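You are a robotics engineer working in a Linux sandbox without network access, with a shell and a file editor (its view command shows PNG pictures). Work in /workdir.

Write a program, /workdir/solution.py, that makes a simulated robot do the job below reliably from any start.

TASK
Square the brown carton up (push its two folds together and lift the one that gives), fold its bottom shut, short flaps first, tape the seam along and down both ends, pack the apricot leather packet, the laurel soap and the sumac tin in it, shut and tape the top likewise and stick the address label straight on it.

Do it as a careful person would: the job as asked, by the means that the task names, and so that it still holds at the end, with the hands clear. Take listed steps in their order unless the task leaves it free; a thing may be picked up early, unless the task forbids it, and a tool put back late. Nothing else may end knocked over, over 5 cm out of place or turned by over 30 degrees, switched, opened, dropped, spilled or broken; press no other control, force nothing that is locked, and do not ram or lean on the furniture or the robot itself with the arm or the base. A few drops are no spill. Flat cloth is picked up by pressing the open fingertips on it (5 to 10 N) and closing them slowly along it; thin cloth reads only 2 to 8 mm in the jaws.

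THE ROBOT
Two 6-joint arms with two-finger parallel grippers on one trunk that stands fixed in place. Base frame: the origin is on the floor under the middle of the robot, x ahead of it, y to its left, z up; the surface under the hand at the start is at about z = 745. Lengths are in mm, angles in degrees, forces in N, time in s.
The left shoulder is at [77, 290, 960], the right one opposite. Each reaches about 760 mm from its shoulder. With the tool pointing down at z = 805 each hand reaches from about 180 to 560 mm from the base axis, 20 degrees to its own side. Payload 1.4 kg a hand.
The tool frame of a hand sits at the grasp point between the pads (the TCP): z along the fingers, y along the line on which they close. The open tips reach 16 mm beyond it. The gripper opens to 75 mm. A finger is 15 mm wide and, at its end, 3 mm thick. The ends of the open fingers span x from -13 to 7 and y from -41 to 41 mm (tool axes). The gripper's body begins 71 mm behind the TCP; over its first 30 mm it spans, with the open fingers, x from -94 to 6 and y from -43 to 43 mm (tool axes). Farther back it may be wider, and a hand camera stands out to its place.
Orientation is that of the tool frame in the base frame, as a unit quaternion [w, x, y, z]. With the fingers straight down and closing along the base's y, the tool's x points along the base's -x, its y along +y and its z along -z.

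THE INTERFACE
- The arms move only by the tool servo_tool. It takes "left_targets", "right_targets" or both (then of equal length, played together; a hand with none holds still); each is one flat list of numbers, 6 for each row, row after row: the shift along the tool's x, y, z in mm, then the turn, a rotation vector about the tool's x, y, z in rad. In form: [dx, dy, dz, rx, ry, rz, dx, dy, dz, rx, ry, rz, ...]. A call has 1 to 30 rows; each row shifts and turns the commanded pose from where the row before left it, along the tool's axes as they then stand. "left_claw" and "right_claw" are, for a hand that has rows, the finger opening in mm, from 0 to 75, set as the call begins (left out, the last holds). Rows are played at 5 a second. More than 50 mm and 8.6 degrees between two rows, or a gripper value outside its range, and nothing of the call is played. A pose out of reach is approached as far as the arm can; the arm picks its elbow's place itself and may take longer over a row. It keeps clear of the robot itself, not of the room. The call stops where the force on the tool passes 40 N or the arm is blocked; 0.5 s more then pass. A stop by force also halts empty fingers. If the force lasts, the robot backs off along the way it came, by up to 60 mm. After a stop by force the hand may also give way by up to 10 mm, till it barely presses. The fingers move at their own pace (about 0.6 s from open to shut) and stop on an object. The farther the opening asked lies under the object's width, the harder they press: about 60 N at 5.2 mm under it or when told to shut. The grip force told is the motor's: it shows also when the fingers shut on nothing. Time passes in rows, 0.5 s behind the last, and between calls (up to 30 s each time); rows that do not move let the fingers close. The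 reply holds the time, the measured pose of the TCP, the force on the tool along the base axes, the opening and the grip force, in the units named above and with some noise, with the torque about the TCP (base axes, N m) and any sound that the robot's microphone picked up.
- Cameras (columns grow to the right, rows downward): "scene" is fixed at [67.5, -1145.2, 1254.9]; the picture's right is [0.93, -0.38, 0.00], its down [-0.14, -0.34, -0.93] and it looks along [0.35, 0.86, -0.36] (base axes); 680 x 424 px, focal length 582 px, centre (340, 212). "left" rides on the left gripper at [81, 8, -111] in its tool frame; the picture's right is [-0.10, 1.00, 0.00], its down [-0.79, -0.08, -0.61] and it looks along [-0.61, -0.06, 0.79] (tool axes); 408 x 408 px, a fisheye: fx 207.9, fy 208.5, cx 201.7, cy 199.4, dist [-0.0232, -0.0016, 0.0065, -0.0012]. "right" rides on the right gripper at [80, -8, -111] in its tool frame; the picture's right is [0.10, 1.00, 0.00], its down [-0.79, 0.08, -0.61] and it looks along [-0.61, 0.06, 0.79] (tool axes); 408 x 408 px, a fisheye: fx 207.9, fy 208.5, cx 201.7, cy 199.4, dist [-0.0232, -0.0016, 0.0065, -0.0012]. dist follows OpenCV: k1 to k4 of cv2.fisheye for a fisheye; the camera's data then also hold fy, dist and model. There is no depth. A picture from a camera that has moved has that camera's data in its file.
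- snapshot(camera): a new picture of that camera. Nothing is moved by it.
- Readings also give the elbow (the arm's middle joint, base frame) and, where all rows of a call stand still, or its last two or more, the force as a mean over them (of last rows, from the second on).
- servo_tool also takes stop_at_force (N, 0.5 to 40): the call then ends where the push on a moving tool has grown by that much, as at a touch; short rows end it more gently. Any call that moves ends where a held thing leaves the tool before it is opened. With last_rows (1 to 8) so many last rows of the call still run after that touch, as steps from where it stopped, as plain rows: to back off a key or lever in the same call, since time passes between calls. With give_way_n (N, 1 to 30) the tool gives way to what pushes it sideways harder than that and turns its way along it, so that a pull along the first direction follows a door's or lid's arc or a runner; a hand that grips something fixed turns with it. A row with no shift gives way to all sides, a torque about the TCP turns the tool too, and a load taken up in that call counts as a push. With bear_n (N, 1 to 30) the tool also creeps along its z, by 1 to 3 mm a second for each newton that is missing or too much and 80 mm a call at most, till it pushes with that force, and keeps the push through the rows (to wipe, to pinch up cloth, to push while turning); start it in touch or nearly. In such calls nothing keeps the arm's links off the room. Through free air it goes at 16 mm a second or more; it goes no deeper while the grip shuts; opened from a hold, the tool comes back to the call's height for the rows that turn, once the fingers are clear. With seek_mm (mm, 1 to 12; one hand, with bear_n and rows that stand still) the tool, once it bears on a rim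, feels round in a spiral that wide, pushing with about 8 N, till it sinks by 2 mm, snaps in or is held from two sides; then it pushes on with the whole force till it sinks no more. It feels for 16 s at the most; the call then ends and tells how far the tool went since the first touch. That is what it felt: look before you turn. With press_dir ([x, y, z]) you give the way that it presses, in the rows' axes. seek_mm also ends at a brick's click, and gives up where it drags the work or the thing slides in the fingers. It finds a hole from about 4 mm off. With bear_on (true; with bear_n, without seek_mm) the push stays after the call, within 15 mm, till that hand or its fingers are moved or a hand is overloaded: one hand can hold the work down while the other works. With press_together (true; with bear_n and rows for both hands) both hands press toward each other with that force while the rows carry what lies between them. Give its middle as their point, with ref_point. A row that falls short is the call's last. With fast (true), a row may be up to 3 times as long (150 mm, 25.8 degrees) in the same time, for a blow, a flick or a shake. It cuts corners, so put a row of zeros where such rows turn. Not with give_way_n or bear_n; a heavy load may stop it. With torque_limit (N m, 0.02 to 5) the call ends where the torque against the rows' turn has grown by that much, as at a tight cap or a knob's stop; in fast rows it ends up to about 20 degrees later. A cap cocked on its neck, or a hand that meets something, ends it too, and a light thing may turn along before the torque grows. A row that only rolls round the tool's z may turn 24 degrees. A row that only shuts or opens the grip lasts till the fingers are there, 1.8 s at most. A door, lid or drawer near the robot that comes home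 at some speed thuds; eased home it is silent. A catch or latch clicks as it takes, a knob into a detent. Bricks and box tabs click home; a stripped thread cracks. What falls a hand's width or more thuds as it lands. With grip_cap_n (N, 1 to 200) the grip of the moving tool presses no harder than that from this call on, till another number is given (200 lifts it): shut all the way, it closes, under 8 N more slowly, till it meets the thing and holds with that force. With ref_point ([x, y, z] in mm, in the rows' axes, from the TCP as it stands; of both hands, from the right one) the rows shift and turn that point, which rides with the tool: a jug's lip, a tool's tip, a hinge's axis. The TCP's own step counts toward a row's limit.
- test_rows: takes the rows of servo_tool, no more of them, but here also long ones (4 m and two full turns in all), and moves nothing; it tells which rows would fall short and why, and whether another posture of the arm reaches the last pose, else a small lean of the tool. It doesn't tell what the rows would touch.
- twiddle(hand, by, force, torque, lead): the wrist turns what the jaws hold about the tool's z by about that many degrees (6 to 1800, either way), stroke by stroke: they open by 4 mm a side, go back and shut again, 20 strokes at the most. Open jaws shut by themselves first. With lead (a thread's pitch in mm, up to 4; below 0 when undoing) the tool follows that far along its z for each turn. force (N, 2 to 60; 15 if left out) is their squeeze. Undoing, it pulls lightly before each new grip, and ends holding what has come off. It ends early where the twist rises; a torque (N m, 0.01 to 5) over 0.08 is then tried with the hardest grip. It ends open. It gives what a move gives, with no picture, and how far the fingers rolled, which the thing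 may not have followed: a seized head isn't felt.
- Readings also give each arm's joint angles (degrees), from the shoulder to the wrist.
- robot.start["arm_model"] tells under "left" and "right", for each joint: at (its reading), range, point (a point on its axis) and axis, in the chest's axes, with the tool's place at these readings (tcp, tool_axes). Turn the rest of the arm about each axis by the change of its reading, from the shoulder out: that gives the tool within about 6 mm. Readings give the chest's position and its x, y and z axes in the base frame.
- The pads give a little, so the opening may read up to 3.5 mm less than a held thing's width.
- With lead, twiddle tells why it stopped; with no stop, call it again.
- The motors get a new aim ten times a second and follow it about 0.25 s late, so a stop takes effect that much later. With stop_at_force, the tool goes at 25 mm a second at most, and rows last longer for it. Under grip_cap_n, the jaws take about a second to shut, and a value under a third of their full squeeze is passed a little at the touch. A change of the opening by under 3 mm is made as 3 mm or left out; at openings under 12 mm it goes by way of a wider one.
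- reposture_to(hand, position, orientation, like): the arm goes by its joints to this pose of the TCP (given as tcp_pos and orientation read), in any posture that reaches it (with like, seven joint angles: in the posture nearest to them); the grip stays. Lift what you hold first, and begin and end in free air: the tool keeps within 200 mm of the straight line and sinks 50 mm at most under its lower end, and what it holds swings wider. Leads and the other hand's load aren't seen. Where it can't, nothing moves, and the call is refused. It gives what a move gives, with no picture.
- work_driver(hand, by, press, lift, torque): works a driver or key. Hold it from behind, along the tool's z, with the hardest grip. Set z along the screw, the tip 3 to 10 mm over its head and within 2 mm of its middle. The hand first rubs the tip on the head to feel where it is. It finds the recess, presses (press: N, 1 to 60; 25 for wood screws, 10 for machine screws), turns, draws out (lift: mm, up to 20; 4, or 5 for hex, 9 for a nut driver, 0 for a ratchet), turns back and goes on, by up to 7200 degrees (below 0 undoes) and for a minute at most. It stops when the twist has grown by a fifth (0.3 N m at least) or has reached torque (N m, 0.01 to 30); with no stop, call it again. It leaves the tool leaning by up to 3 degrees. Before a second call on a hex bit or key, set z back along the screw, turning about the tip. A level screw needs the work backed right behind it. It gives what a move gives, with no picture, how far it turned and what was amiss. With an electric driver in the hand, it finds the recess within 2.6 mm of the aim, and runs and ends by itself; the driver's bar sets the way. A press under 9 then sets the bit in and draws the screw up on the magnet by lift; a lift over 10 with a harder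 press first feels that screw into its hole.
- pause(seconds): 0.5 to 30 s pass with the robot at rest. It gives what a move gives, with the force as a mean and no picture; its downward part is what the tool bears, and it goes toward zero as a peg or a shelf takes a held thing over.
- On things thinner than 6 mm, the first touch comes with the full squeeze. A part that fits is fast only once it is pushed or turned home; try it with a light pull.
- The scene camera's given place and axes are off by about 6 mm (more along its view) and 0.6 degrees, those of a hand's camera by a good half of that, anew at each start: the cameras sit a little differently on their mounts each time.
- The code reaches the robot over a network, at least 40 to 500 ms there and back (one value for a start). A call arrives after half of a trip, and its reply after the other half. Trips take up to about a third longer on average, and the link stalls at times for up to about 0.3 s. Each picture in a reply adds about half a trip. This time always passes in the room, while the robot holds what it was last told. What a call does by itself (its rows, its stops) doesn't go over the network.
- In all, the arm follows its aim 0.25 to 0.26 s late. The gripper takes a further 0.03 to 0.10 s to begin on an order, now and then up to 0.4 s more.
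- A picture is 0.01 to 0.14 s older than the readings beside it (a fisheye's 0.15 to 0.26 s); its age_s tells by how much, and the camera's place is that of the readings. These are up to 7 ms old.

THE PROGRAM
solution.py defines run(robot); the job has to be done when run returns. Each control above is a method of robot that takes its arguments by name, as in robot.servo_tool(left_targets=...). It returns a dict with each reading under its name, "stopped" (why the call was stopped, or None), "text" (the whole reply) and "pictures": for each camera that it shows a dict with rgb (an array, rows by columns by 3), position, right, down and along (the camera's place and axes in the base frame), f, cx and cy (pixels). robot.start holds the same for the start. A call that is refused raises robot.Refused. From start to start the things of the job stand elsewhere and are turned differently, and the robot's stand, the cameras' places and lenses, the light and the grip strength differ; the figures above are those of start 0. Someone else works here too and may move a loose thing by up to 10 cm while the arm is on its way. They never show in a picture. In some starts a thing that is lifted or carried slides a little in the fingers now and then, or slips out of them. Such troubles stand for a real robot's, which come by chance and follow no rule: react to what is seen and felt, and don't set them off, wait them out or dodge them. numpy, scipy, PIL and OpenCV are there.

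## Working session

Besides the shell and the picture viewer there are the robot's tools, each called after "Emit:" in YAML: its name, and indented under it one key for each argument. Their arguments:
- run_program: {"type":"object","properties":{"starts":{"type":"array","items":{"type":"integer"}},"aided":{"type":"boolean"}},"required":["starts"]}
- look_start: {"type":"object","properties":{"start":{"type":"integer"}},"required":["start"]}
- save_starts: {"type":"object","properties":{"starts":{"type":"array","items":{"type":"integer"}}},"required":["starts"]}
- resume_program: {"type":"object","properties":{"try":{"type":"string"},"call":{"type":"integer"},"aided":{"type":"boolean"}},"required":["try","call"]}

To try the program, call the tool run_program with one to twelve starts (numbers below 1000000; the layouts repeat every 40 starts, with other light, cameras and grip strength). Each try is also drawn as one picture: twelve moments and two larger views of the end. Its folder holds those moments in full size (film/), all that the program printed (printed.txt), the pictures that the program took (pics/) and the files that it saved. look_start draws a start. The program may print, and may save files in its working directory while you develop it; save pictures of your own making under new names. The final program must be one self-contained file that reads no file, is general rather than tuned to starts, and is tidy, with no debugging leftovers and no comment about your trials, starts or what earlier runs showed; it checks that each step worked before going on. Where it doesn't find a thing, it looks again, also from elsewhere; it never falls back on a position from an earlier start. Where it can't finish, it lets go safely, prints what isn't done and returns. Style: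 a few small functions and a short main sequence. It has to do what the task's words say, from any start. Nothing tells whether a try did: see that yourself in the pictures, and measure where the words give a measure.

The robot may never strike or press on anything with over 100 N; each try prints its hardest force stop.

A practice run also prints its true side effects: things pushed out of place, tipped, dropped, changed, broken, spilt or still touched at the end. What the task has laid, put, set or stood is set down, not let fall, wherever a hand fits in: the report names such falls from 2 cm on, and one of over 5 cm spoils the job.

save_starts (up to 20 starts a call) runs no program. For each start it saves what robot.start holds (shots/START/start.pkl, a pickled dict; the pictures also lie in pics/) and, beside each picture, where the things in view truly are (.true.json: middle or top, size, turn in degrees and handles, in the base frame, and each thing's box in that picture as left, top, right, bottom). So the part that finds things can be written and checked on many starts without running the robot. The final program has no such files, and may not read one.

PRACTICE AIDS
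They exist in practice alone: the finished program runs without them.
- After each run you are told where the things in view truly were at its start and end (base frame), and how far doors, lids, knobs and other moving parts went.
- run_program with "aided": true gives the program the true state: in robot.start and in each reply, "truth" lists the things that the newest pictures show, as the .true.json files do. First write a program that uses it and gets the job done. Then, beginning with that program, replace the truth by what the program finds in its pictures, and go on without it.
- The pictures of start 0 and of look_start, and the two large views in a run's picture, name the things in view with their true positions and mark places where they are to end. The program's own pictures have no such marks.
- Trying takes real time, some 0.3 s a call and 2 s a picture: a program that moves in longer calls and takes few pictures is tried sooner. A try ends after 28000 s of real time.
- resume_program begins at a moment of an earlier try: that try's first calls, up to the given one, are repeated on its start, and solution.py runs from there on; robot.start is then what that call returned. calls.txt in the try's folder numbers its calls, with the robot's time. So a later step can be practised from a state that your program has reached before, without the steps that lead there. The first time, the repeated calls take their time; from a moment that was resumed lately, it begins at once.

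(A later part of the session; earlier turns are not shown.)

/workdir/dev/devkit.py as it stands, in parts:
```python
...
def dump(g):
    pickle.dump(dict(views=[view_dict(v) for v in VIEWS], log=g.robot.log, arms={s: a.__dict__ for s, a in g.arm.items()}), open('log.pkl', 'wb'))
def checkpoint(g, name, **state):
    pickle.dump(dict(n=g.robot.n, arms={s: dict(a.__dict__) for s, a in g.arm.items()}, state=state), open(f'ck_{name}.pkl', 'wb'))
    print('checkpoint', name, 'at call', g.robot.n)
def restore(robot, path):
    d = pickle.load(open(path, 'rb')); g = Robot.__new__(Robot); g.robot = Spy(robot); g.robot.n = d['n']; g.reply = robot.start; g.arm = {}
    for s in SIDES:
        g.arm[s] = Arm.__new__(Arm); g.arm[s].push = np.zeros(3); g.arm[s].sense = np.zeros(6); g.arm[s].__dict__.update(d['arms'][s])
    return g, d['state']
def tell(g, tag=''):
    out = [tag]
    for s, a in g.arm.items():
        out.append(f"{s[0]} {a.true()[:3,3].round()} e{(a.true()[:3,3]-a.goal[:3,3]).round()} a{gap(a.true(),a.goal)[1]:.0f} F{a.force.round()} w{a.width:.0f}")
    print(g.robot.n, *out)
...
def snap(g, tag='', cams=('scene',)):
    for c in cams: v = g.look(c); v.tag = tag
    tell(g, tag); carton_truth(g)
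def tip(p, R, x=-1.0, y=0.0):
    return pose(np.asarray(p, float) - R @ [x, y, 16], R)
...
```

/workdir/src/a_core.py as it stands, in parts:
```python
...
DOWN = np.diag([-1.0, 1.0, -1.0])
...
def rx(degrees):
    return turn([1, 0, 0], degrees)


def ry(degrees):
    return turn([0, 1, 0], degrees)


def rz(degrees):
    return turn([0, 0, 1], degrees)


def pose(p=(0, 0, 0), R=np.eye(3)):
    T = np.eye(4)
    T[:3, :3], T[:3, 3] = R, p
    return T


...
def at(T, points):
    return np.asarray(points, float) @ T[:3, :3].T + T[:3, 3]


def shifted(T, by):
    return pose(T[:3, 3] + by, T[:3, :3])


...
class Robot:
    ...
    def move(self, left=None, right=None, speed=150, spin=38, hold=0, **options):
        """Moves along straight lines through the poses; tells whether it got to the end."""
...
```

```bash
cd /workdir; cat src/a_core.py
```

```text
"""Erects a flat carton, tapes its bottom, packs it, tapes its top and labels it."""
import re

import cv2
import numpy as np
from scipy.optimize import least_squares
from scipy.spatial.transform import Rotation

SIDES = ("left", "right")
TABLE = 745.0
UP = np.array([0.0, 0.0, 1.0])
DOWN = np.diag([-1.0, 1.0, -1.0])


class Trouble(Exception):
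    """A step did not work and could not be put right."""


# ---------------------------------------------------------------- geometry

def unit(v):
    v = np.asarray(v, float)
    return v / np.linalg.norm(v)


def turn(axis, degrees):
    return cv2.Rodrigues(unit(axis) * np.radians(degrees))[0]


def rx(degrees):
    return turn([1, 0, 0], degrees)


def ry(degrees):
    return turn([0, 1, 0], degrees)


def rz(degrees):
    return turn([0, 0, 1], degrees)


def pose(p=(0, 0, 0), R=np.eye(3)):
    T = np.eye(4)
    T[:3, :3], T[:3, 3] = R, p
    return T


def inv(T):
    return pose(-T[:3, :3].T @ T[:3, 3], T[:3, :3].T)


def at(T, points):
    return np.asarray(points, float) @ T[:3, :3].T + T[:3, 3]


def shifted(T, by):
    return pose(T[:3, 3] + by, T[:3, :3])


def rotvec(R):
    return Rotation.from_matrix(R).as_rotvec()


def nudged(T, x):
    """T turned by x[:3] (degrees) and shifted by x[3:], both in its own axes."""
    return T @ pose(x[3:6], cv2.Rodrigues(np.radians(x[:3]))[0])


def blend(A, B, s):
    spin = cv2.Rodrigues(s * rotvec(A[:3, :3].T @ B[:3, :3]))[0]
    return pose(A[:3, 3] + s * (B[:3, 3] - A[:3, 3]), A[:3, :3] @ spin)


def gap(A, B):
    """Distance (mm) and angle (degrees) between two poses."""
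    return np.linalg.norm(A[:3, 3] - B[:3, 3]), np.degrees(np.linalg.norm(rotvec(A[:3, :3].T @ B[:3, :3])))


def axes(z, x):
    """The rotation with this z axis, and its x axis as near to x as can be."""
    z = unit(z)
    x = unit(np.asarray(x, float) - z * np.dot(z, x))
    return np.column_stack([x, np.cross(z, x), z])


def heading(v):
    return np.degrees(np.arctan2(v[1], v[0]))


def wrap(degrees, period=360):
    return (degrees + period / 2) % period - period / 2


# ---------------------------------------------------------------- arms

class Arm:
    """Kinematics of one arm, with the difference between its motors and its links."""

    JOINTS = [0, 1, 3, 4, 5, 6]
    FLEX = np.array([0, 0.058, 0.06, 0.37, 0.66, 0])  # degrees per N m
    PLAY = np.array([0, 0, 0, 0.09, 0.08, 0])
    GIVE = np.degrees(1 / np.array([80, 80, 80, 25, 10, 10]))  # of the motors, in degrees per N m
    DRAG = np.array([0.12, 0.4, 0.25, 0.25, 0.25, 0.18])  # by how many degrees friction holds each joint back

    def __init__(self, start, side):
        model = start["arm_model"][side]
        self.side = side
        self.zero, self.range, self.point, self.axis = (
            np.array(model[key], float)[self.JOINTS] for key in ("at", "range", "point", "axis"))
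        self.axis /= np.linalg.norm(self.axis, axis=1, keepdims=True)
        self.tool = pose(model["tcp"], axes(model["tool_axes"][2], model["tool_axes"][0]))
        self.chest = pose(start["chest position"], axes(start["chest axes"][2], start["chest axes"][0]))
        self.offset = np.zeros(6)
        self.mount = np.zeros(6)
        self.reread(start)

    def chain(self, q):
        """The tool's pose, and a point and the direction of every joint's axis."""
        T, points, dirs = self.chest, np.empty((6, 3)), np.empty((6, 3))
        for i, angle in enumerate(np.radians(q - self.zero)):
            points[i], dirs[i] = T[:3, :3] @ self.point[i] + T[:3, 3], T[:3, :3] @ self.axis[i]
            R = cv2.Rodrigues(self.axis[i] * angle)[0]
            T = T @ pose(self.point[i] - R @ self.point[i], R)
        return T @ self.tool, points, dirs

    def fk(self, q):
        return self.chain(q)[0]

    def ik(self, T, q):
        """Joint angles for the pose, starting from q, and by how much they miss it."""
        low, high = (self.range + self.offset[:, None] + [2.5, -2.5]).T
        for _ in range(40):
            F, points, dirs = self.chain(q)
            miss = np.r_[T[:3, 3] - F[:3, 3], 200 * cv2.Rodrigues(T[:3, :3] @ F[:3, :3].T)[0].ravel()]
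            if np.linalg.norm(miss) < 0.1:
                break
            J = np.vstack([np.cross(dirs, F[:3, 3] - points).T, 200 * dirs.T])
            step = np.degrees(np.linalg.solve(J.T @ J + 20 * np.eye(6), J.T @ miss))
            q, before = np.clip(q + step * min(1, 25 / np.abs(step).max()), low, high), q
            if np.abs(q - before).max() < 0.003:
                break
        return q, np.linalg.norm(miss)

    def sag(self, q):
        """How far the links bend under their own weight, in degrees at each joint."""
        F, p, dirs = self.chain(q)
        centres = np.array([(p[1] + p[2]) / 2, (p[2] + p[3]) / 2, p[4], p[5], at(F, [-44, 0, -100])])
        weights = np.outer([1.5, 1.0, 0.45, 0.4, 0.6], -9.81e-3 * UP)
        torque = np.array([np.cross(centres[max(j - 1, 0):] - p[j], weights[max(j - 1, 0):]).sum(0) @ dirs[j]
                           for j in range(6)])
        return self.FLEX * torque + self.PLAY * np.tanh(torque / 0.08)

    def read(self, reply):
        w, x, y, z = reply[self.side + "_orientation"]
        self.told = pose(reply[self.side + "_tcp_pos"], Rotation.from_quat([x, y, z, w]).as_matrix())
        self.motors = np.array(reply[self.side + "_joint angles"], float)[self.JOINTS]
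        self.force = np.array(reply.get(self.side + "_mean force", reply[self.side + "_wrist_force"]), float)
        self.width = reply[self.side + "_grip_width"]

    def reread(self, reply):
        """Takes the measured pose as the commanded one, as the robot does after a stop."""
        self.read(reply)
        self.sent, self.push, self.sense = self.told, np.zeros(3), np.zeros(6)
        self.rebase()

    def rebase(self):
        self.q = self.motors + self.offset + self.sag(self.motors)
        self.goal = self.true()

    def true(self):
        """Where the tool really is."""
        q = self.motors
        return self.fk(q + self.offset + self.sag(q)) @ inv(self.fk(q)) @ self.told

    def order(self, row):
        """The pose to command for a row: the links' angles, the tool's push and the way each joint is turning."""
        q, push, sense = np.split(row, [6, 9])
        F, points, dirs = self.chain(q)
        torque = np.cross(dirs, F[:3, 3] - points) @ push / 1000
        return self.fk(q - self.offset - self.sag(q) + torque * (self.GIVE + self.FLEX) + sense * self.DRAG)

    def row(self):
        return np.r_[self.q, self.push, self.sense]


class Robot:
    """Moves the hands through true poses."""

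    def __init__(self, robot):
        self.robot = robot
        self.arm = {side: Arm(robot.start, side) for side in SIDES}
        self.reply = robot.start

    def move(self, left=None, right=None, speed=150, spin=38, hold=0, **options):
        """Moves along straight lines through the poses; tells whether it got to the end."""
        ways = {s: w if isinstance(w, list) else [w] for s, w in zip(SIDES, (left, right)) if w is not None}
        now = {s: self.arm[s].goal for s in ways}
        rows = {s: [] for s in ways}
        for i in range(max(map(len, ways.values()))):
            to = {s: w[min(i, len(w) - 1)] for s, w in ways.items()}
            n = int(np.ceil(max(5 * max(np.divide(gap(now[s], to[s]), (speed, spin))) for s in ways) - 0.01)) or 1
            for s in ways:
                rows[s] += [blend(now[s], to[s], (k + 1) / n) for k in range(n)]
            now = to
        return self.play({s: self.solve(s, r + r[-1:] * hold) for s, r in rows.items()}, options)

    def solve(self, side, poses):
        arm, rows = self.arm[side], []
        q = arm.q
        for T in poses:
            q, miss = arm.ik(T, q)
            if miss > 12:
                raise Trouble(f"the {side} hand cannot reach {T[:3, 3].round()}")
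            rows.append(q)
        return rows

    def swing(self, left=None, right=None, hold=0, **options):
        """Moves through free air by the joints, to poses or to joint angles."""
        ends = {s: self.posture(s, w) if np.ndim(w) == 2 else np.array(w, float)
                for s, w in zip(SIDES, (left, right)) if w is not None}
        n = int(max(np.abs(q - self.arm[s].q).max() for s, q in ends.items()) / 8) + 1
        return self.play({s: list(np.linspace(self.arm[s].q, q, n + 1)[1:]) + [q] * hold for s, q in ends.items()},
                         options)

    def posture(self, side, T):
        arm = self.arm[side]
        for seed in (arm.q, *([20, 10, 90, 50, 90, roll] for roll in (0.0, 90.0, -90.0))):
            q, miss = arm.ik(T, np.array(seed))
            if miss < 3:
                return q
        raise Trouble(f"the {side} hand cannot reach {T[:3, 3].round()}")

    def play(self, rows, options):
        """Sends rows of joint angles, split into steps and calls that the servo accepts."""
        steps = {s: [] for s in rows}
        last = {s: (self.arm[s].row(), self.arm[s].sent) for s in rows}
        for s, angles in rows.items():
            arm = self.arm[s]
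            pushes = np.linspace(arm.push, options.pop(s + "_push", arm.push), len(angles) + 1)
            senses = [arm.sense]
            for step in np.diff([arm.q, *angles], axis=0):
                senses.append(np.clip(senses[-1] + step / 0.12, -1, 1))
            rows[s] = np.hstack([angles, pushes[1:], senses[1:]])
        for row in zip(*rows.values()):
            ends = {s: (r, self.arm[s].order(r)) for s, r in zip(rows, row)}
            n = int(max(max(np.divide(gap(last[s][1], ends[s][1]), (46, 8))) for s in rows)) + 1
            for s in rows:
                between = np.linspace(last[s][0], ends[s][0], n + 1)[1:-1]
                steps[s] += [(r, self.arm[s].order(r)) for r in between] + [ends[s]]
            last = ends
        count = len(next(iter(steps.values())))
        return all(self.send({s: steps[s][first:first + 30] for s in rows}, options) for first in range(0, count, 30))

    def send(self, steps, options):
        call = dict(options)
        for side, part in steps.items():
            poses = [self.arm[side].sent] + [T for _, T in part]
            call[side + "_targets"] = [float(v) for A, B in zip(poses, poses[1:]) for D in [inv(A) @ B]
                                       for v in (*D[:3, 3], *rotvec(D[:3, :3]))]
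        self.reply = reply = self.robot.servo_tool(**call)
        short = re.findall(r"(\w+) hand out of reach[^\n]*?\(row (\d+):[^\n]*?short by ([\d.]+) mm", reply["text"])
        for side, arm in self.arm.items():
            arm.read(reply)
            if reply["stopped"]:
                arm.reread(reply)
            elif side in steps:
                k = int(short[0][1]) - 1 if short else len(steps[side]) - 1
                before = steps[side][k - 1] if k else (arm.row(), arm.sent)
                row, T = steps[side][k]
                lost = sum(float(mm) for hand, _, mm in short if hand == side) / (gap(before[1], T)[0] + 1e-6)
                row, arm.sent = row + min(lost, 1) * (before[0] - row), blend(T, before[1], min(lost, 1))
                arm.q, arm.push, arm.sense = np.split(row, [6, 9])
                arm.goal = arm.fk(arm.q)
        return not (reply["stopped"] or short)

    def grip(self, side, width, rows=4, **options):
        self.move(**{side: self.arm[side].goal, side + "_claw": float(width)}, hold=rows - 1, **options)
        return self.arm[side].width

    def settle(self, side, T, within=1.5):
        """Moves to the pose in free air and makes up for the joints' friction."""
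        arm = self.arm[side]
        self.move(**{side: T})
        for _ in range(2):
            off, tilt = gap(arm.true(), T)
            if off > within or tilt > 1:
                self.move(**{side: arm.goal @ inv(arm.true()) @ T})

    def look(self, name):
        picture = self.robot.snapshot(camera=name)["pictures"][name]
        return View(picture, self.arm.get(name))


# ---------------------------------------------------------------- cameras

class View:
    """A picture with its camera; a hand's camera follows the arm's calibration."""

    def __init__(self, picture, arm=None):
        self.rgb = np.ascontiguousarray(picture["rgb"])
        self.f = np.array([picture["f"], picture.get("fy", picture["f"])])
        self.c = np.array([picture["cx"], picture["cy"]])
        self.k = np.r_[picture["dist"][::-1], 1] if picture.get("model") == "fisheye" else None
        self.T = pose(picture["position"], axes(picture["along"], picture["right"]))
        self.arm = arm
        if arm:
            self.q, self.opening = arm.motors + arm.sag(arm.motors), arm.width
            self.on_tool = inv(arm.fk(arm.motors)) @ self.T
            self.place()

    def place(self):
        self.hand = self.arm.fk(self.q + self.arm.offset)
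        self.T = nudged(self.hand @ self.on_tool, self.arm.mount)

    def pixels(self, points):
        X = (np.asarray(points, float) - self.T[:3, 3]) @ self.T[:3, :3]
        if self.k is None:
            return X[..., :2] / np.maximum(X[..., 2:], 1e-3) * self.f + self.c
        r = np.linalg.norm(X[..., :2], axis=-1, keepdims=True) + 1e-9
        angle = np.minimum(np.arctan2(r, X[..., 2:]), 1.5)
        return X[..., :2] / r * angle * np.polyval(self.k, angle ** 2) * self.f + self.c

    def bearings(self, uv):
        """Unit rays in the camera's own axes."""
        m = (np.asarray(uv, float) - self.c) / self.f
        r = np.linalg.norm(m, axis=-1, keepdims=True) + 1e-9
        angle = np.arctan(r) if self.k is None else r
        for _ in range(0 if self.k is None else 5):
            angle = r / np.polyval(self.k, angle ** 2)
        return np.concatenate([m / r * np.sin(angle), np.cos(angle)], -1)

    def on_level(self, uv, z):
        ray = self.bearings(uv) @ self.T[:3, :3].T
        return self.T[:3, 3] + ray * (z - self.T[2, 3]) / np.minimum(ray[..., 2:], -1e-3)

    def clear(self):
        """1 where the picture shows the room rather than the hand or the lens's rim."""
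        mask = np.ones(self.rgb.shape[:2], np.uint8)
        if self.arm:
            rows, cols = np.indices(mask.shape)
            mask[np.hypot(cols - self.c[0], rows - self.c[1]) > 212] = 0
            y = self.opening / 2
            parts = [[(x, s * w, z) for x, z, thick in ((9, 18, 6), (-15, 18, 6), (10, -66, 34), (-96, -66, 30))
                      for w in (y - 3, y + thick)] for s in (-1, 1)]
            parts.append([(x, w, z) for x in (12, -96) for w in (-48, 48) for z in (-60, -100)])
            parts.append([(x, w, z) for x in (-6, -80) for w in (-34, 34) for z in (-90, -200)])
            for corners in map(np.array, parts):
                cloud = np.linspace(corners[:, None], corners[None], 5).reshape(-1, 3)
                cv2.fillConvexPoly(mask, cv2.convexHull(self.pixels(at(self.hand, cloud)).astype(np.int32)), 0)
        return mask


# ---------------------------------------------------------------- calibration

def matched_rays(views):
    """Features seen in two views: the views' indices and the ray in each."""
    sift, found = cv2.SIFT_create(contrastThreshold=0.012, enable_precise_upscale=True), []
    for view in views:
        mask = cv2.erode(view.clear(), np.ones((9, 9), np.uint8))
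        keys, d = sift.detectAndCompute(cv2.cvtColor(view.rgb, cv2.COLOR_RGB2GRAY), mask)
        small = np.array([key.size < 9 for key in keys])
        found.append((view.bearings([key.pt for key in keys])[small], np.sqrt(d / d.sum(1, keepdims=True))[small]))
    out = []
    for i, (a, da) in enumerate(found):
        for j, (b, db) in enumerate(found[:i]):
            dist = np.sqrt(np.maximum(2 - 2 * da @ db.T, 0))
            k, two = dist.argmin(1), np.partition(dist, 1, axis=1)[:, :2]
            normal = np.cross(unit(views[j].T[:3, 3] - views[i].T[:3, 3]), a @ views[i].T[:3, :3].T)
            good = (two[:, 0] < 0.75 * two[:, 1]) & (dist.argmin(0)[k] == np.arange(len(k)))
            good &= np.abs((normal * (b[k] @ views[j].T[:3, :3].T)).sum(1)) < 0.25
            out += [(i, j, a[m], b[k[m]]) for m in np.flatnonzero(good)]
    return [np.array(column) for column in zip(*out)]


def calibrate(arms, views):
    """Fits the joints' offsets and the cameras' mounts so that the views agree with each other."""
    i, j, a, b = matched_rays(views)
    spread = np.tile([0.6, 0.3, 0.4, 1.5, 1.5, 4, 0.3, 0.3, 0.3, 3, 3, 6], 2)

    def misfit(x):
        for arm, values in zip(arms, (x * spread).reshape(2, 2, 6)):
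            arm.offset, arm.mount = values
        for view in views:
            view.place()
        T = np.array([view.T for view in views])
        ra, rb = np.einsum("nij,nj->ni", T[i, :3, :3], a), np.einsum("nij,nj->ni", T[j, :3, :3], b)
        na, nb = (np.cross(T[j, :3, 3] - T[i, :3, 3], r) for r in (ra, rb))
        return 208 * (na * rb).sum(1) / np.sqrt((na ** 2).sum(1) + (nb ** 2).sum(1))

    x = np.zeros(24)
    for scale in (12, 6, 3, 2, 1, 1, 0.6, 0.6, 0.6):
        r = misfit(x)
        J = np.column_stack([(misfit(x + 1e-3 * e) - r) / 1e-3 for e in np.eye(24)])
        step = np.zeros(24)
        for _ in range(6):
            w = 1 / (1 + ((r + J @ step) / scale) ** 2) / (3 * scale) ** 2
            step = -np.linalg.solve(J.T * w @ J + np.eye(24), J.T * w @ r + x)
        x += step
    agreeing = np.count_nonzero(np.abs(misfit(x)) < 1)
    for arm in arms:
        arm.rebase()
    return agreeing
```

```bash
cd /workdir; cat src/b_survey.py; cat dev/devkit.py; cat dev/e17.py; cat dev/e15.py; cat dev/go.sh dev/mk.sh
```

```text
SURVEY = [[0, 9, 99, 72, 90, 0], [2, 33, 68, 78, 90, 80], [10, 23, 91, 58, 125, 32], [20, -3, 117, 14, 105, 11],
          [38, 22, 88, 58, 97, 38], [36, 14, 96, 52, 80, -55], [10, 22, 84, 73, 90, -95], [14, 3, 119, 46, 52, -12]]


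def survey(bot):
    """Looks over the table from several postures and calibrates the arms on these views."""
    views = []
    for k in range(len(SURVEY)):
        bot.swing(left=SURVEY[k - 4], right=SURVEY[k], hold=2)
        views += [bot.look(side) for side in SIDES]
    agreeing = calibrate(list(bot.arm.values()), views)
    return views, agreeing

# ---- development only
import pickle, os, time
np.set_printoptions(precision=1, suppress=True, linewidth=200)
class Spy:
    """counts calls, logs replies"""
    def __init__(s, robot): s.r = robot; s.start = robot.start; s.n = 0; s.log = []; s.Refused = getattr(robot, 'Refused', Exception)
    def __getattr__(s, name):
        def call(**a):
            r = getattr(s.r, name)(**a); s.n += 1; s.last = r
            s.log.append((s.n, name, {k: v for k, v in r.items() if k != 'pictures'}))
            if r.get('stopped') or 'out of reach' in r['text']: print('  call', s.n, 'STOP', r['stopped'] or [l for l in r['text'].split('\n') if 'reach' in l])
            for l in r['text'].split('\n'):
                if 'sound' in l or 'heard' in l or 'microphone' in l: print('  call', s.n, l)
            return r
        return call
VIEWS = []
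_look = Robot.look
def _spy_look(self, name):
    v = _look(self, name); v.n = self.robot.n; v.name = name; v.truth = self.robot.last.get('truth'); v.hands = {s: a.true() for s, a in self.arm.items()}
    VIEWS.append(v); return v
Robot.look = _spy_look
_send = Robot.send
def _spy_send(self, steps, options):
    ok = _send(self, steps, options); self.robot.log[-1][2]['sent'] = {s: a.sent for s, a in self.arm.items()}
    return ok
Robot.send = _spy_send
def view_dict(v):
    d = dict(v.__dict__); d['arm'] = v.arm.side if v.arm else None; return d
def dump(g):
    pickle.dump(dict(views=[view_dict(v) for v in VIEWS], log=g.robot.log, arms={s: a.__dict__ for s, a in g.arm.items()}), open('log.pkl', 'wb'))
def checkpoint(g, name, **state):
    pickle.dump(dict(n=g.robot.n, arms={s: dict(a.__dict__) for s, a in g.arm.items()}, state=state), open(f'ck_{name}.pkl', 'wb'))
    print('checkpoint', name, 'at call', g.robot.n)
def restore(robot, path):
    d = pickle.load(open(path, 'rb')); g = Robot.__new__(Robot); g.robot = Spy(robot); g.robot.n = d['n']; g.reply = robot.start; g.arm = {}
    for s in SIDES:
        g.arm[s] = Arm.__new__(Arm); g.arm[s].push = np.zeros(3); g.arm[s].sense = np.zeros(6); g.arm[s].__dict__.update(d['arms'][s])
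    return g, d['state']
def tell(g, tag=''):
    out = [tag]
    for s, a in g.arm.items():
        out.append(f"{s[0]} {a.true()[:3,3].round()} e{(a.true()[:3,3]-a.goal[:3,3]).round()} a{gap(a.true(),a.goal)[1]:.0f} F{a.force.round()} w{a.width:.0f}")
    print(g.robot.n, *out)
SHORT = {'back bottom flap': 'Bb', 'front bottom flap': 'Fb', 'left bottom flap': 'Lb', 'right bottom flap': 'Rb', 'back top flap': 'Bt', 'front top flap': 'Ft', 'left top flap': 'Lt', 'right top flap': 'Rt', 'left wall': 'L', 'right wall': 'R', 'back wall': 'B'}
KNOWN = {}
def carton_truth(g, tag=''):
    out = []
    for t in g.robot.last.get('truth') or []:
        KNOWN[t['name']] = t
        n = t['name'].replace('brown carton', '').strip()
        if n in SHORT: out.append(f"{SHORT[n]}{t['now']:.0f}")
        elif n == '': out.append(f"C{np.array(t['centre']).astype(int)}y{t['yaw']:.0f}t{t.get('tilt')}")
    print('   ', tag, *sorted(out))
def snap(g, tag='', cams=('scene',)):
    for c in cams: v = g.look(c); v.tag = tag
    tell(g, tag); carton_truth(g)
def tip(p, R, x=-1.0, y=0.0):
    return pose(np.asarray(p, float) - R @ [x, y, 16], R)
def tip_at(g, s, x=-1.0, y=0.0): return at(g.arm[s].true(), [x, y, 16])
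def run(robot):
    g, st = restore(robot, '/workdir/runs/031_start14/ck_bent.pkl'); C = st['C'] + [2, 0, 0]; z0 = st['z0']
    H = ('scene', 'right')
    try:
        P = lambda u, v, z: C + [v, -u, z]
        RR = rz(5) @ ry(-46) @ rz(-90) @ DOWN
        r = np.radians(44)
        G = lambda d, u=125: tip(P(u, -55.5 - d * np.cos(r), z0 + 9 + d * np.sin(r)), RR)
        g.move(right=G(68), right_push=[0, 0, 0], speed=20); tell(g)
        g.grip('right', 14); g.move(right=G(40), speed=30); g.grip('right', 0); snap(g, 'deep', H)
        RL = rx(-25) @ ry(-10) @ DOWN
        g.move(left=shifted(g.arm['left'].goal, [0, 0, 30]), left_push=[0, 0, 0], left_claw=0)
        g.move(left=tip(P(-104, -40, 40), RL)); g.move(left=tip(P(-104, -40, 9), RL), speed=40); g.move(left=tip(P(-104, -40, 9), RL), left_push=[0, 0, -6]); tell(g)
        checkpoint(g, 'deep', C=C, z0=z0)
        for th in (15, 30, 50):
            a = np.radians(th)
            g.move(right=shifted(G(40), [0, 150 * (1 - np.cos(a)), 150 * np.sin(a) - 5]), right_push=[0, 2 * np.sin(a), 2 * np.cos(a)], speed=30); snap(g, th, H[:1])
        checkpoint(g, 'open50', C=C, z0=z0)
        g.move(right=shifted(G(40), [0, 7, 45]), right_push=[0, 0, 0], speed=40); snap(g, 'back', H[:1])
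        g.grip('right', 30); g.move(right=nudged(g.arm['right'].goal, [0, 0, 0, 0, 0, -50]), speed=50, hold=3); snap(g, 'free', H[:1])
        checkpoint(g, 'free', C=C, z0=z0)
    finally: dump(g)
def run(robot):
    g, st = restore(robot, '/workdir/runs/023_start14/ck_survey.pkl')
    H = ('scene', 'right')
    try:
        C = np.array([476, -32, 741.])
        P = lambda u, v, z: C + [v, -u, z]
        RP = rz(-25) @ ry(-25) @ DOWN
        RR = rz(15) @ ry(-48) @ rz(-90) @ DOWN
        k = -np.sign(RR[2, 1]); W = 28
        low = lambda u, v, z, w=W, R=RR: tip(P(u, v, z), R, -1, k * (w / 2 + 1.5))
        g.swing(left=tip(P(70, 5, 80), RP), right=low(125, -143, 60), left_claw=50, right_claw=W)
        g.move(left=tip(P(70, 5, 25), RP), right=low(125, -143, 15))
        g.move(left=tip(P(70, 5, 12), RP), right=low(125, -143, 0), speed=30); tell(g)
        g.move(left=tip(P(70, 5, 12), RP), right=low(125, -143, 0), left_push=[0, 0, -20], right_push=[0, 0, -2], hold=2)
        z0 = tip_at(g, 'right', -1, k * (W / 2 + 1.5))[2] - 741; print('z0', z0)
        g.move(right=low(125, -142, z0 + 2), right_push=[0, 0, 0], speed=20); tell(g)
        g.move(right=low(125, -126, z0 + 2), speed=20)
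        g.move(right=low(125, -123, z0 + 7), right_push=[6, 0, 0], speed=10); snap(g, 'in', H)
        g.move(right=low(125, -123, z0 + 12, 4), right_claw=0, right_push=[4, 0, 2], speed=15, hold=3); snap(g, 'pinch', H)
        checkpoint(g, 'pinch', C=C, z0=z0)
        for a in (15, 25, 35, 45, 60):
            r = np.radians(a); R = rz(15) @ ry(-min(48, 90 - a)) @ rz(-90) @ DOWN
            g.move(right=low(125, -55.5 - 68 * np.cos(r), z0 + 6 + 68 * np.sin(r), 4, R), right_push=[5 * np.sin(r), 0, 5 * np.cos(r)], speed=15); snap(g, a, H[:1])
        checkpoint(g, 'bent', C=C, z0=z0)
        g.move(right=nudged(g.arm['right'].goal, [0, 0, 0, 0, 0, -30]), right_push=[0, 0, 0], right_claw=10, speed=30, hold=3); snap(g, 'free', H)
    finally: dump(g)
#!/bin/bash
# go.sh exp.py start : build + dry run
cd /workdir; rm -f v/a.png; dev/mk.sh $1; python3 dev/dry.py ${2:-14} > /tmp/dry.txt 2>&1; grep -E "DRY" /tmp/dry.txt | cut -c1-160 | head -${3:-14}; grep -A40 Traceback /tmp/dry.txt | grep -v '\^\^' | tail -9 | cut -c1-200; echo built
#!/bin/bash
# mk.sh exp.py : solution.py = src + devkit + experiment
cd /workdir; cat src/[a-y]_*.py dev/devkit.py "$@" > solution.py
```

Emit:
resume_program:
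  try: "031_start14"
  call: 47
  aided: true

```text
start 14: the program ran to its end; ended at 105 s after 21 calls; force stops 0; side effects: parcel left bottom is still touched; picture: runs/033_start14/film.png
truly, at the start (base frame, mm): apricot leather packet middle [402.0, 390.0, 760.0], turned -170.0 degrees; brown carton inside top [446.0, -24.0, 823.0], turned -90.0 degrees; laurel soap middle [360.0, -362.0, 766.0], turned -90.0 degrees; sumac tin middle [460.0, -366.0, 763.0], turned -94.0 degrees; address label middle [427.0, 255.0, 825.0], turned -170.0 degrees; brown carton back bottom flap middle [402.0, -174.0, 756.0], turned to 0.0 degrees (shut 90.0, open 0.0); brown carton right bottom flap middle [406.0, -209.0, 749.0], turned to -0.0 degrees (shut 90.0, open 0.0); brown carton left bottom flap middle [406.0, 11.0, 753.0], turned to 0.0 degrees (shut 90.0, open 0.0); label feeder middle [433.0, 222.0, 787.0], turned -170.0 degrees; brown carton front bottom flap middle [402.0, -24.0, 747.0], turned to 0.0 degrees (shut 90.0, open 0.0); brown carton back wall middle [496.0, -173.0, 756.0], turned to 178.0 degrees (shut 90.0, open 0.0); brown carton right wall middle [496.0, -209.0, 749.0], turned to 2.0 degrees (shut 90.0, open 0.0); brown carton left wall middle [495.0, 12.0, 753.0], turned to 2.0 degrees (shut 90.0, open 0.0); label tray middle [420.0, 297.0, 751.0], turned -170.0 degrees; brown carton back top flap middle [590.0, -173.0, 756.0], turned to 0.0 degrees (shut 90.0, open 0.0); brown carton right top flap middle [586.0, -208.0, 749.0], turned to -0.0 degrees (shut 90.0, open 0.0)
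truly, at the end (base frame, mm): brown carton middle [507.0, -20.0, 747.0], turned -87.0 degrees; apricot leather packet middle [402.0, 390.0, 760.0], turned -170.0 degrees; brown carton inside top [457.0, -23.0, 823.0], turned -87.0 degrees; laurel soap middle [360.0, -362.0, 766.0], turned -90.0 degrees; sumac tin middle [460.0, -366.0, 763.0], turned -94.0 degrees; address label middle [427.0, 255.0, 825.0], turned -170.0 degrees; brown carton left bottom flap middle [415.0, 11.0, 759.0], turned to 0.5 degrees (shut 90.0, open 0.0); brown carton left wall middle [505.0, 16.0, 759.0], turned to 6.8 degrees (shut 90.0, open 0.0); brown carton back bottom flap middle [426.0, -173.0, 787.0], turned to -29.5 degrees (shut 90.0, open 0.0); brown carton front bottom flap middle [413.0, -25.0, 747.0], turned to -0.0 degrees (shut 90.0, open 0.0); label feeder middle [433.0, 222.0, 787.0], turned -170.0 degrees; brown carton right bottom flap middle [427.0, -209.0, 756.0], turned to -0.0 degrees (shut 90.0, open 0.0); brown carton left top flap middle [595.0, 21.0, 759.0], turned to 0.0 degrees (shut 90.0, open 0.0); brown carton back wall middle [515.0, -169.0, 768.0], turned to 173.2 degrees (shut 90.0, open 0.0); brown carton front top flap middle [600.0, -15.0, 747.0], turned to 0.0 degrees (shut 90.0, open 0.0); brown carton right wall middle [517.0, -205.0, 756.0], turned to 6.8 degrees (shut 90.0, open 0.0)
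truly, parts that move: brown carton back bottom flap turns from 90 (shut) to 0 (open) degrees: 0 at the start, -61 to 0 on the way, -29.5 at the end; brown carton right bottom flap turns from 90 (shut) to 0 (open) degrees: -0 at the start, -0 to -0 on the way, -0 at the end; brown carton left bottom flap turns from 90 (shut) to 0 (open) degrees: 0 at the start, 0 to 1.7 on the way, 0.5 at the end; brown carton front bottom flap turns from 90 (shut) to 0 (open) degrees: 0 at the start, -0.3 to 0.1 on the way, -0 at the end; brown carton back wall turns from 90 (shut) to 0 (open) degrees: 178 at the start, 153.2 to 178 on the way, 173.2 at the end; brown carton right wall turns from 90 (shut) to 0 (open) degrees: 2 at the start, 2 to 26.9 on the way, 6.8 at the end; brown carton left wall turns from 90 (shut) to 0 (open) degrees: 2 at the start, 2 to 26.9 on the way, 6.8 at the end; brown carton back top flap turns from 90 (shut) to 0 (open) degrees: 0 at the start, 0 to 0 on the way, 0 at the end
48  l [ 475. -100.  764.] e[ 1. -1. -3.] a1 F[-2.  2. 22.] w50 r [ 367. -158.  812.] e[ 5. -1.  0.] a2 F[ 6. -1.  1.] w3
53 deep l [485. -98. 763.] e[11.  1. -4.] a3 F[-0.  2. 21.] w50 r [ 385. -157.  801.] e[3. 0. 9.] a3 F[-10.  -3.   7.] w3
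     B178 Bb-39 Bt0 C[508 -20 747]y-87t0 Fb0 Ft0 L2 Lb0 Lt0 R2 Rb-0
57  l [433.  80. 763.] e[-1.  1. -1.] a1 F[4. 1. 8.] w0 r [ 388. -155.  802.] e[ 6.  2. 10.] a3 F[-3. -1.  3.] w3
checkpoint deep at call 57
59 15 l [433.  79. 764.] e[-1.  0. -0.] a1 F[1. 1. 9.] w0 r [ 388. -150.  832.] e[6. 2. 6.] a1 F[ 1.  0. -4.] w3
     B169 Bb-41 C[509 -19 748]y-86t1 Fb-0 Ft0 L11 Lb1 Lt0 R11 Rb-0
61 30 l [432.  78. 765.] e[-2. -1.  1.] a1 F[ 0.  2. 10.] w0 r [ 385. -142.  862.] e[ 3. -5.  0.] a2 F[ 2.  1. -5.] w3
     B160 Bb-42 C[506 -22 751]y-87t2 Fb-0 Ft0 L20 Lb1 Lt0 R20 Rb-0
63 50 l [432.  79. 766.] e[-2.  0.  2.] a2 F[-1.  2. 10.] w0 r [ 382. -122.  893.] e[  0. -19.  -8.] a5 F[ 1. -3. -3.] w3
     B153 Bb-43 C[504 -23 759]y-88t7 Fb-0 Ft0 L27 Lb2 Lt0 R27 Rb-0
checkpoint open50 at call 63
65 back l [432.  79. 765.] e[-2.  1.  1.] a1 F[ 1. -1.  6.] w0 r [ 385. -150.  841.] e[3. 0. 4.] a2 F[1. 3. 2.] w3
     B164 Bb-41 C[507 -20 748]y-87t1 Fb-0 Ft0 L16 Lb1 Lt0 R16 Rb-0
68 free l [432.  80. 764.] e[-2.  1. -1.] a1 F[-0. -0.  6.] w0 r [ 344. -153.  873.] e[-2.  0.  1.] a0 F[ 3.  0. -1.] w30
     B173 Bb-30 C[507 -20 747]y-87t0 Fb-0 Ft0 L7 Lb0 Lt0 R7 Rb-0
checkpoint free at call 68
```

View /workdir/runs/033_start14/film.png

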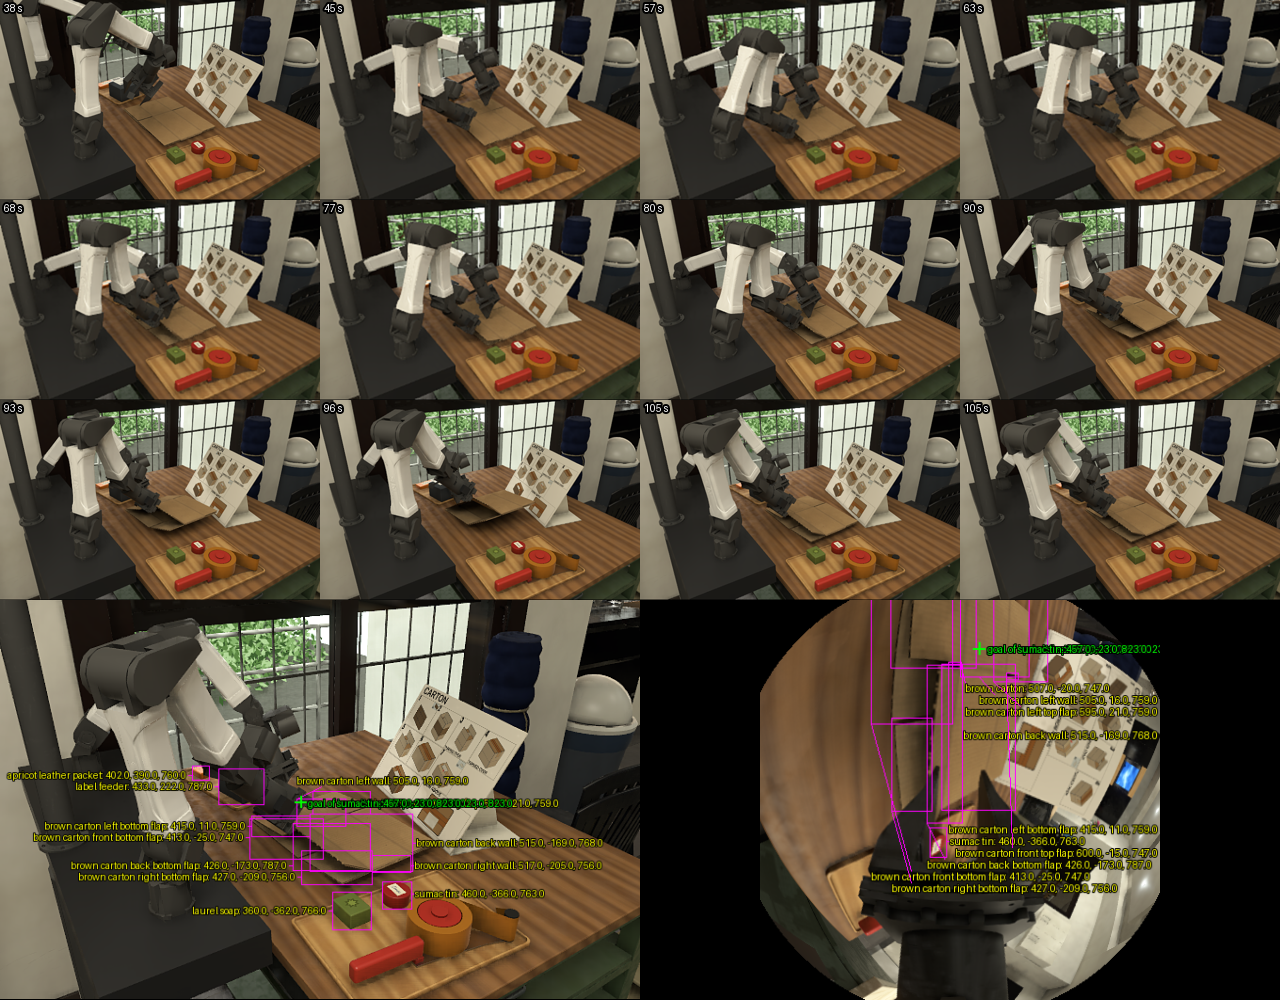

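```bash
cd /workdir; cat dev/util.py; cat dev/dry.py; ls runs/033_start14 runs/033_start14/pics runs/033_start14/film
```

```text
import sys,json,glob,os
for _f in sorted(glob.glob('/workdir/src/[a-y]_*.py')): exec(compile(open(_f).read(),_f,'exec'))
import pickle
np.set_printoptions(precision=1, suppress=True, linewidth=200)
def start(st): return pickle.load(open(f'/workdir/shots/{st%40}/start.pkl','rb'))
def truth(st):
    T={}
    for c in ('scene','left','right'):
        for t in json.load(open(f'/workdir/shots/{st%40}/pics/000_{c}.true.json'))['things']: T[t['name']]=t
    return T
def line(im,v,A,B,f=1,col=(0,255,0)):
    uv=(v.pixels(np.linspace(A,B,20))+.5)*f-.5
    cv2.polylines(im,[np.round(np.clip(uv,-5000,5000)*16).astype(np.int32)],False,col,1,cv2.LINE_AA,4)
def big(v,f): return cv2.resize(v.rgb[:,:,::-1],None,fx=f,fy=f,interpolation=cv2.INTER_CUBIC if f>=1 else cv2.INTER_AREA)
def grid(ims,n):
    h=max(i.shape[0] for i in ims); w=max(i.shape[1] for i in ims)
    ims=[cv2.copyMakeBorder(i,0,h-i.shape[0],0,w-i.shape[1],0) for i in ims]
    while len(ims)%n: ims.append(ims[0]*0)
    return np.vstack([np.hstack(ims[i:i+n]) for i in range(0,len(ims),n)])
def lastrun(k=-1): return sorted(glob.glob('/workdir/runs/*_start*'),key=lambda s:(int(s.split('/')[-1].split('_')[0]),os.path.getmtime(s)))[k]
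def load(d=None):
    d=d or lastrun()
    if not d.startswith('/'): d=glob.glob('/workdir/runs/'+d+'*')[0]
    L=pickle.load(open(d+'/log.pkl','rb'));arms={}
    for s in SIDES: arms[s]=Arm.__new__(Arm);arms[s].__dict__.update(L['arms'][s])
    V=[]
    for x in L['views']:
        v=View.__new__(View);v.__dict__.update(x);v.arm=arms.get(x['arm']);V.append(v)
    return V,arms,L['log']
def label(im,t):
    im=np.ascontiguousarray(im);cv2.putText(im,str(t),(4,16),0,.55,(0,0,0),3);cv2.putText(im,str(t),(4,16),0,.55,(0,255,255),1);return im
def ortho(v,B,x0,x1,y0,y1,z,res=.5,step=20):
    X,Y=np.meshgrid(np.arange(x0,x1,res),np.arange(y1,y0,-res))
    im=cv2.remap(np.ascontiguousarray(v.rgb[:,:,::-1]),v.pixels(at(B,np.dstack([X,Y,X*0+z]))).astype(np.float32),None,cv2.INTER_CUBIC)
    for x in range(int(np.ceil(x0/step))*step,x1,step):
        for y in range(int(np.ceil(y0/step))*step,y1,step): cv2.circle(im,(int((x-x0)/res),int((y1-y)/res)),2 if x%100==0 and y%100==0 else 1,(255,255,0),-1)
        cv2.putText(im,str(x),(int((x-x0)/res)-10,10),0,.35,(255,255,255))
    for y in range(int(np.ceil(y0/step))*step,y1,step): cv2.putText(im,str(y),(0,int((y1-y)/res)+4),0,.35,(255,255,255))
    return im
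def save(im,n='a'): cv2.imwrite(f'/workdir/v/{n}.png',im)
def sheet(d=None,n=4,crop=(100,60,560,424),f=.8,sel=None,name='a'):
    V,_,_=load(d);ims=[]
    for v in (V if sel is None else V[sel]):
        if v.arm is None: im=v.rgb[crop[1]:crop[3],crop[0]:crop[2],::-1]
        else: im=v.rgb[:crop[3]-crop[1],:,::-1]
        ims.append(label(cv2.resize(im,None,fx=f,fy=f,interpolation=cv2.INTER_AREA if f<1 else cv2.INTER_CUBIC),f"{v.n} {getattr(v,'tag','')}"))
    save(grid(ims,n),name)
"""Dry run: kinematic stand-in for the robot, to catch unreachable poses."""
import sys,pickle,json,numpy as np,os
from scipy.spatial.transform import Rotation as Rot
ns={}; exec(compile(open('/workdir/solution.py').read(),'solution','exec'),ns)
ns['calibrate']=lambda a,v:9999
class Fake:
    def __init__(s,st):
        s.start=pickle.load(open(f'/workdir/shots/{st%40}/start.pkl','rb')); s.r=dict(s.start); s.w=dict(left=75,right=75); s.n=0
        s.K={h:ns['Arm'](s.start,h) for h in ('left','right')}
        s.T={h:s.K[h].told for h in s.K}; s.q={h:s.K[h].zero.copy() for h in s.K}
    def balls(s,h):
        F,p,d=s.K[h].chain(s.q[h]); w=s.w[h]/2
        L=[('cam',(81,8 if h=='left' else -8,-111),23),('stalk',(35,0,-118),10),('cyl',(-44,0,-130),30),('cyl',(-44,0,-100),32),('j5',(-44,0,-166),33)]
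        L+=[('body',(x,y,-72),24) for x in (-18,-45,-73) for y in (-21,21)]+[('fing',(-1,k*w,10),6) for k in (-1,1)]+[('fing',(-15,k*(w+4),-22),16) for k in (-1,1)]+[('fing',(-30,k*(w+8),-48),20) for k in (-1,1)]
        B=[(n,ns['at'](F,c),r) for n,c,r in L]+[('j5m',p[4]+d[4]*10,36),('j4',p[3],38)]
        B+=[('fore',c,34) for c in np.linspace(p[2],p[3],6)]+[('upper',c,42) for c in np.linspace(p[1],p[2],6)]
        return B
    def servo_tool(s,**a):
        r=dict(s.r,pictures={},text=''); s.n+=1; said=set()
        def say(key,*t):
            if key not in said: said.add(key); print('DRY: call',s.n,key,*t)
        for h in s.K: s.w[h]=a.get(h+'_claw',s.w[h]); r[h+'_grip_width']=s.w[h]
        rows={h:np.reshape(a[h+'_targets'],(-1,6)) for h in s.K if h+'_targets' in a}
        for i in range(len(next(iter(rows.values())))):
            for h in rows:
                row=rows[h][i]
                assert np.linalg.norm(row[:3])<50 and np.linalg.norm(row[3:])<np.radians(8.6),row
                s.T[h]=s.T[h]@ns['pose'](row[:3],Rot.from_rotvec(row[3:]).as_matrix())
                s.q[h],e=s.K[h].ik(s.T[h],s.q[h])
                if e>6: say('short '+h,s.T[h][:3,3],s.q[h],round(e))
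            B={h:s.balls(h) for h in s.K}
            for h in rows:
                for n,c,rad in B[h]:
                    if n not in ('upper','fore') and np.hypot(max(c[0]-165,0),max(c[2]-885,0))<rad: say('body '+h+' '+n,c.round(),s.T[h][:3,3].round())
                    if n!='fing' and c[2]-rad<735: say('table '+h+' '+n,c.round())
            g=min((np.linalg.norm(c-c2)-r1-r2,n,n2) for n,c,r1 in B['left'] for n2,c2,r2 in B['right'])
            if g[0]<12: say('arms '+g[1]+'-'+g[2],round(g[0]),s.T['left'][:3,3].round(),s.T['right'][:3,3].round())
        for h in s.K:
            x,y,z,w=Rot.from_matrix(s.T[h][:3,:3]).as_quat()
            r[h+'_tcp_pos']=s.T[h][:3,3].copy(); r[h+'_orientation']=[w,x,y,z]; r[h+'_joint angles']=np.insert(s.q[h],2,0)
        s.r=r; return r
    def snapshot(s,camera): return dict(pictures={camera:s.start['pictures'][camera]},text='',stopped=None)
    def pause(s,seconds): return s.r
ns['KNOWN'].update({k:dict(centre=[478,-118,756],now=0) for k in ('brown carton back wall','brown carton left wall')})
for c in ('scene','left','right'):
    for t in json.load(open(f'/workdir/shots/{int(sys.argv[1])%40}/pics/000_{c}.true.json'))['things']: ns['KNOWN'][t['name']]=t
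f=Fake(int(sys.argv[1]))
_r=ns['restore']
def restore(robot,path):
    g,st=_r(robot,path)
    for h,a in g.arm.items(): f.T[h]=a.sent;f.q[h]=a.motors;f.w[h]=a.width;f.n=g.robot.n
    return g,st
ns['restore']=restore
os.chdir('/tmp'); ns['run'](f)
runs/033_start14:
calls.txt
ck_deep.pkl
ck_free.pkl
ck_open50.pkl
film
film.png
log.pkl
pics
printed.txt
solution.py

runs/033_start14/film:
00_38s.png
01_45s.png
02_57s.png
03_63s.png
04_68s.png
05_77s.png
06_80s.png
07_90s.png
08_93s.png
09_96s.png
10_105s.png
11_105s.png

runs/033_start14/pics:
061_scene.json
061_scene.png
067_scene.json
067_scene.png
068_right.json
068_right.png
075_scene.json
075_scene.png
077_scene.json
077_scene.png
079_scene.json
079_scene.png
081_scene.json
081_scene.png
084_scene.json
084_scene.png
```

```bash
cd /workdir
cat > dev/e18.py <<'E'
def run(robot):
    g, st = restore(robot, '/workdir/runs/033_start14/ck_free.pkl')
    try:
        B = pose([487, -28, 744], rz(-88.3))   # x = u, y = v
        A = B[:3, :3] @ rz(90)
        RL = lambda a: A @ rx(-a) @ ry(-15) @ DOWN
        L = lambda u, z, a: tip(at(B, [u, 0, z]), RL(a))
        def Rr(th, lean, du=0):
            c, s = np.cos(np.radians(th)), np.sin(np.radians(th)); R = RL(lean)
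            return pose(at(B, [110 + 150 * c + 3.6 * s + du, 0, 3.6 + 150 * s + 2]) - R @ [-1, 4.5, -2], R)
        g.move(left=shifted(g.arm['left'].goal, [0, 0, 30]), left_push=[0, 0, 0], right=shifted(Rr(7, 10, 12), [0, 0, 80]), right_claw=0)
        g.move(left=L(-124, 25, 5), right=shifted(Rr(7, 10, 12), [0, 0, 25]))
        g.move(left=L(-124, 0, 5), right=Rr(7, 10, 12), speed=30); snap(g, 'ready')
        g.move(left=L(-114, 1, 5), right=Rr(7, 10), speed=20); tell(g)
        def F(h, v): return A @ [0, h, -v]
        for th, f, ll, lr in ((9, 7, 5, 10), (20, 10, 5, 12), (40, 11, 5, 16), (65, 10, 15, 22), (85, 9, 28, 25)):
            psi = np.arctan2(150 * np.sin(np.radians(th)), 220 + 150 * np.cos(np.radians(th)))
            g.move(left=L(-114, 1, ll), right=Rr(th, lr), left_push=F(-f * np.cos(psi), 2), right_push=F(f * np.cos(psi), f * np.sin(psi)), speed=40); snap(g, th)
        checkpoint(g, 'open85', B=B)
        g.move(left=L(-114, 1, 28), right=Rr(88, 30), left_push=F(0, 0), right_push=F(7, 13), speed=5); tell(g)
        g.move(left=L(-150, 120, 28)); snap(g, 'alone')
        for th, h, v in ((105, 4, 12), (118, 2, 9)):
            g.move(right=Rr(th, 30), right_push=F(h, v), speed=30); snap(g, th)
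        g.move(right=Rr(90, 30), right_push=F(0, 0), speed=40)
        g.move(right=shifted(Rr(90, 30, 40), [0, 0, 40]), hold=5); snap(g, 'free')
        checkpoint(g, 'free', B=B)
    finally: dump(g)
E
dev/go.sh dev/e18.py 14
```

```text
Traceback (most recent call last):
  File "/workdir/dev/dry.py", line 54, in <module>
    os.chdir('/tmp'); ns['run'](f)
  File "solution", line 499, in run
  File "solution", line 205, in move
  File "solution", line 213, in solve
Trouble: the right hand cannot reach [ 489. -108.  895.]
built
```

```bash
cd /workdir; sed -i 's/RL = lambda a: A @ rx(-a) @ ry(-15) @ DOWN/RL = lambda a, t=15: A @ rx(-a) @ ry(-t) @ DOWN/; s/R = RL(lean)$/R = RL(lean, 15 + th * 0.2)/' dev/e18.py; dev/go.sh dev/e18.py 14
```

```text
built
```

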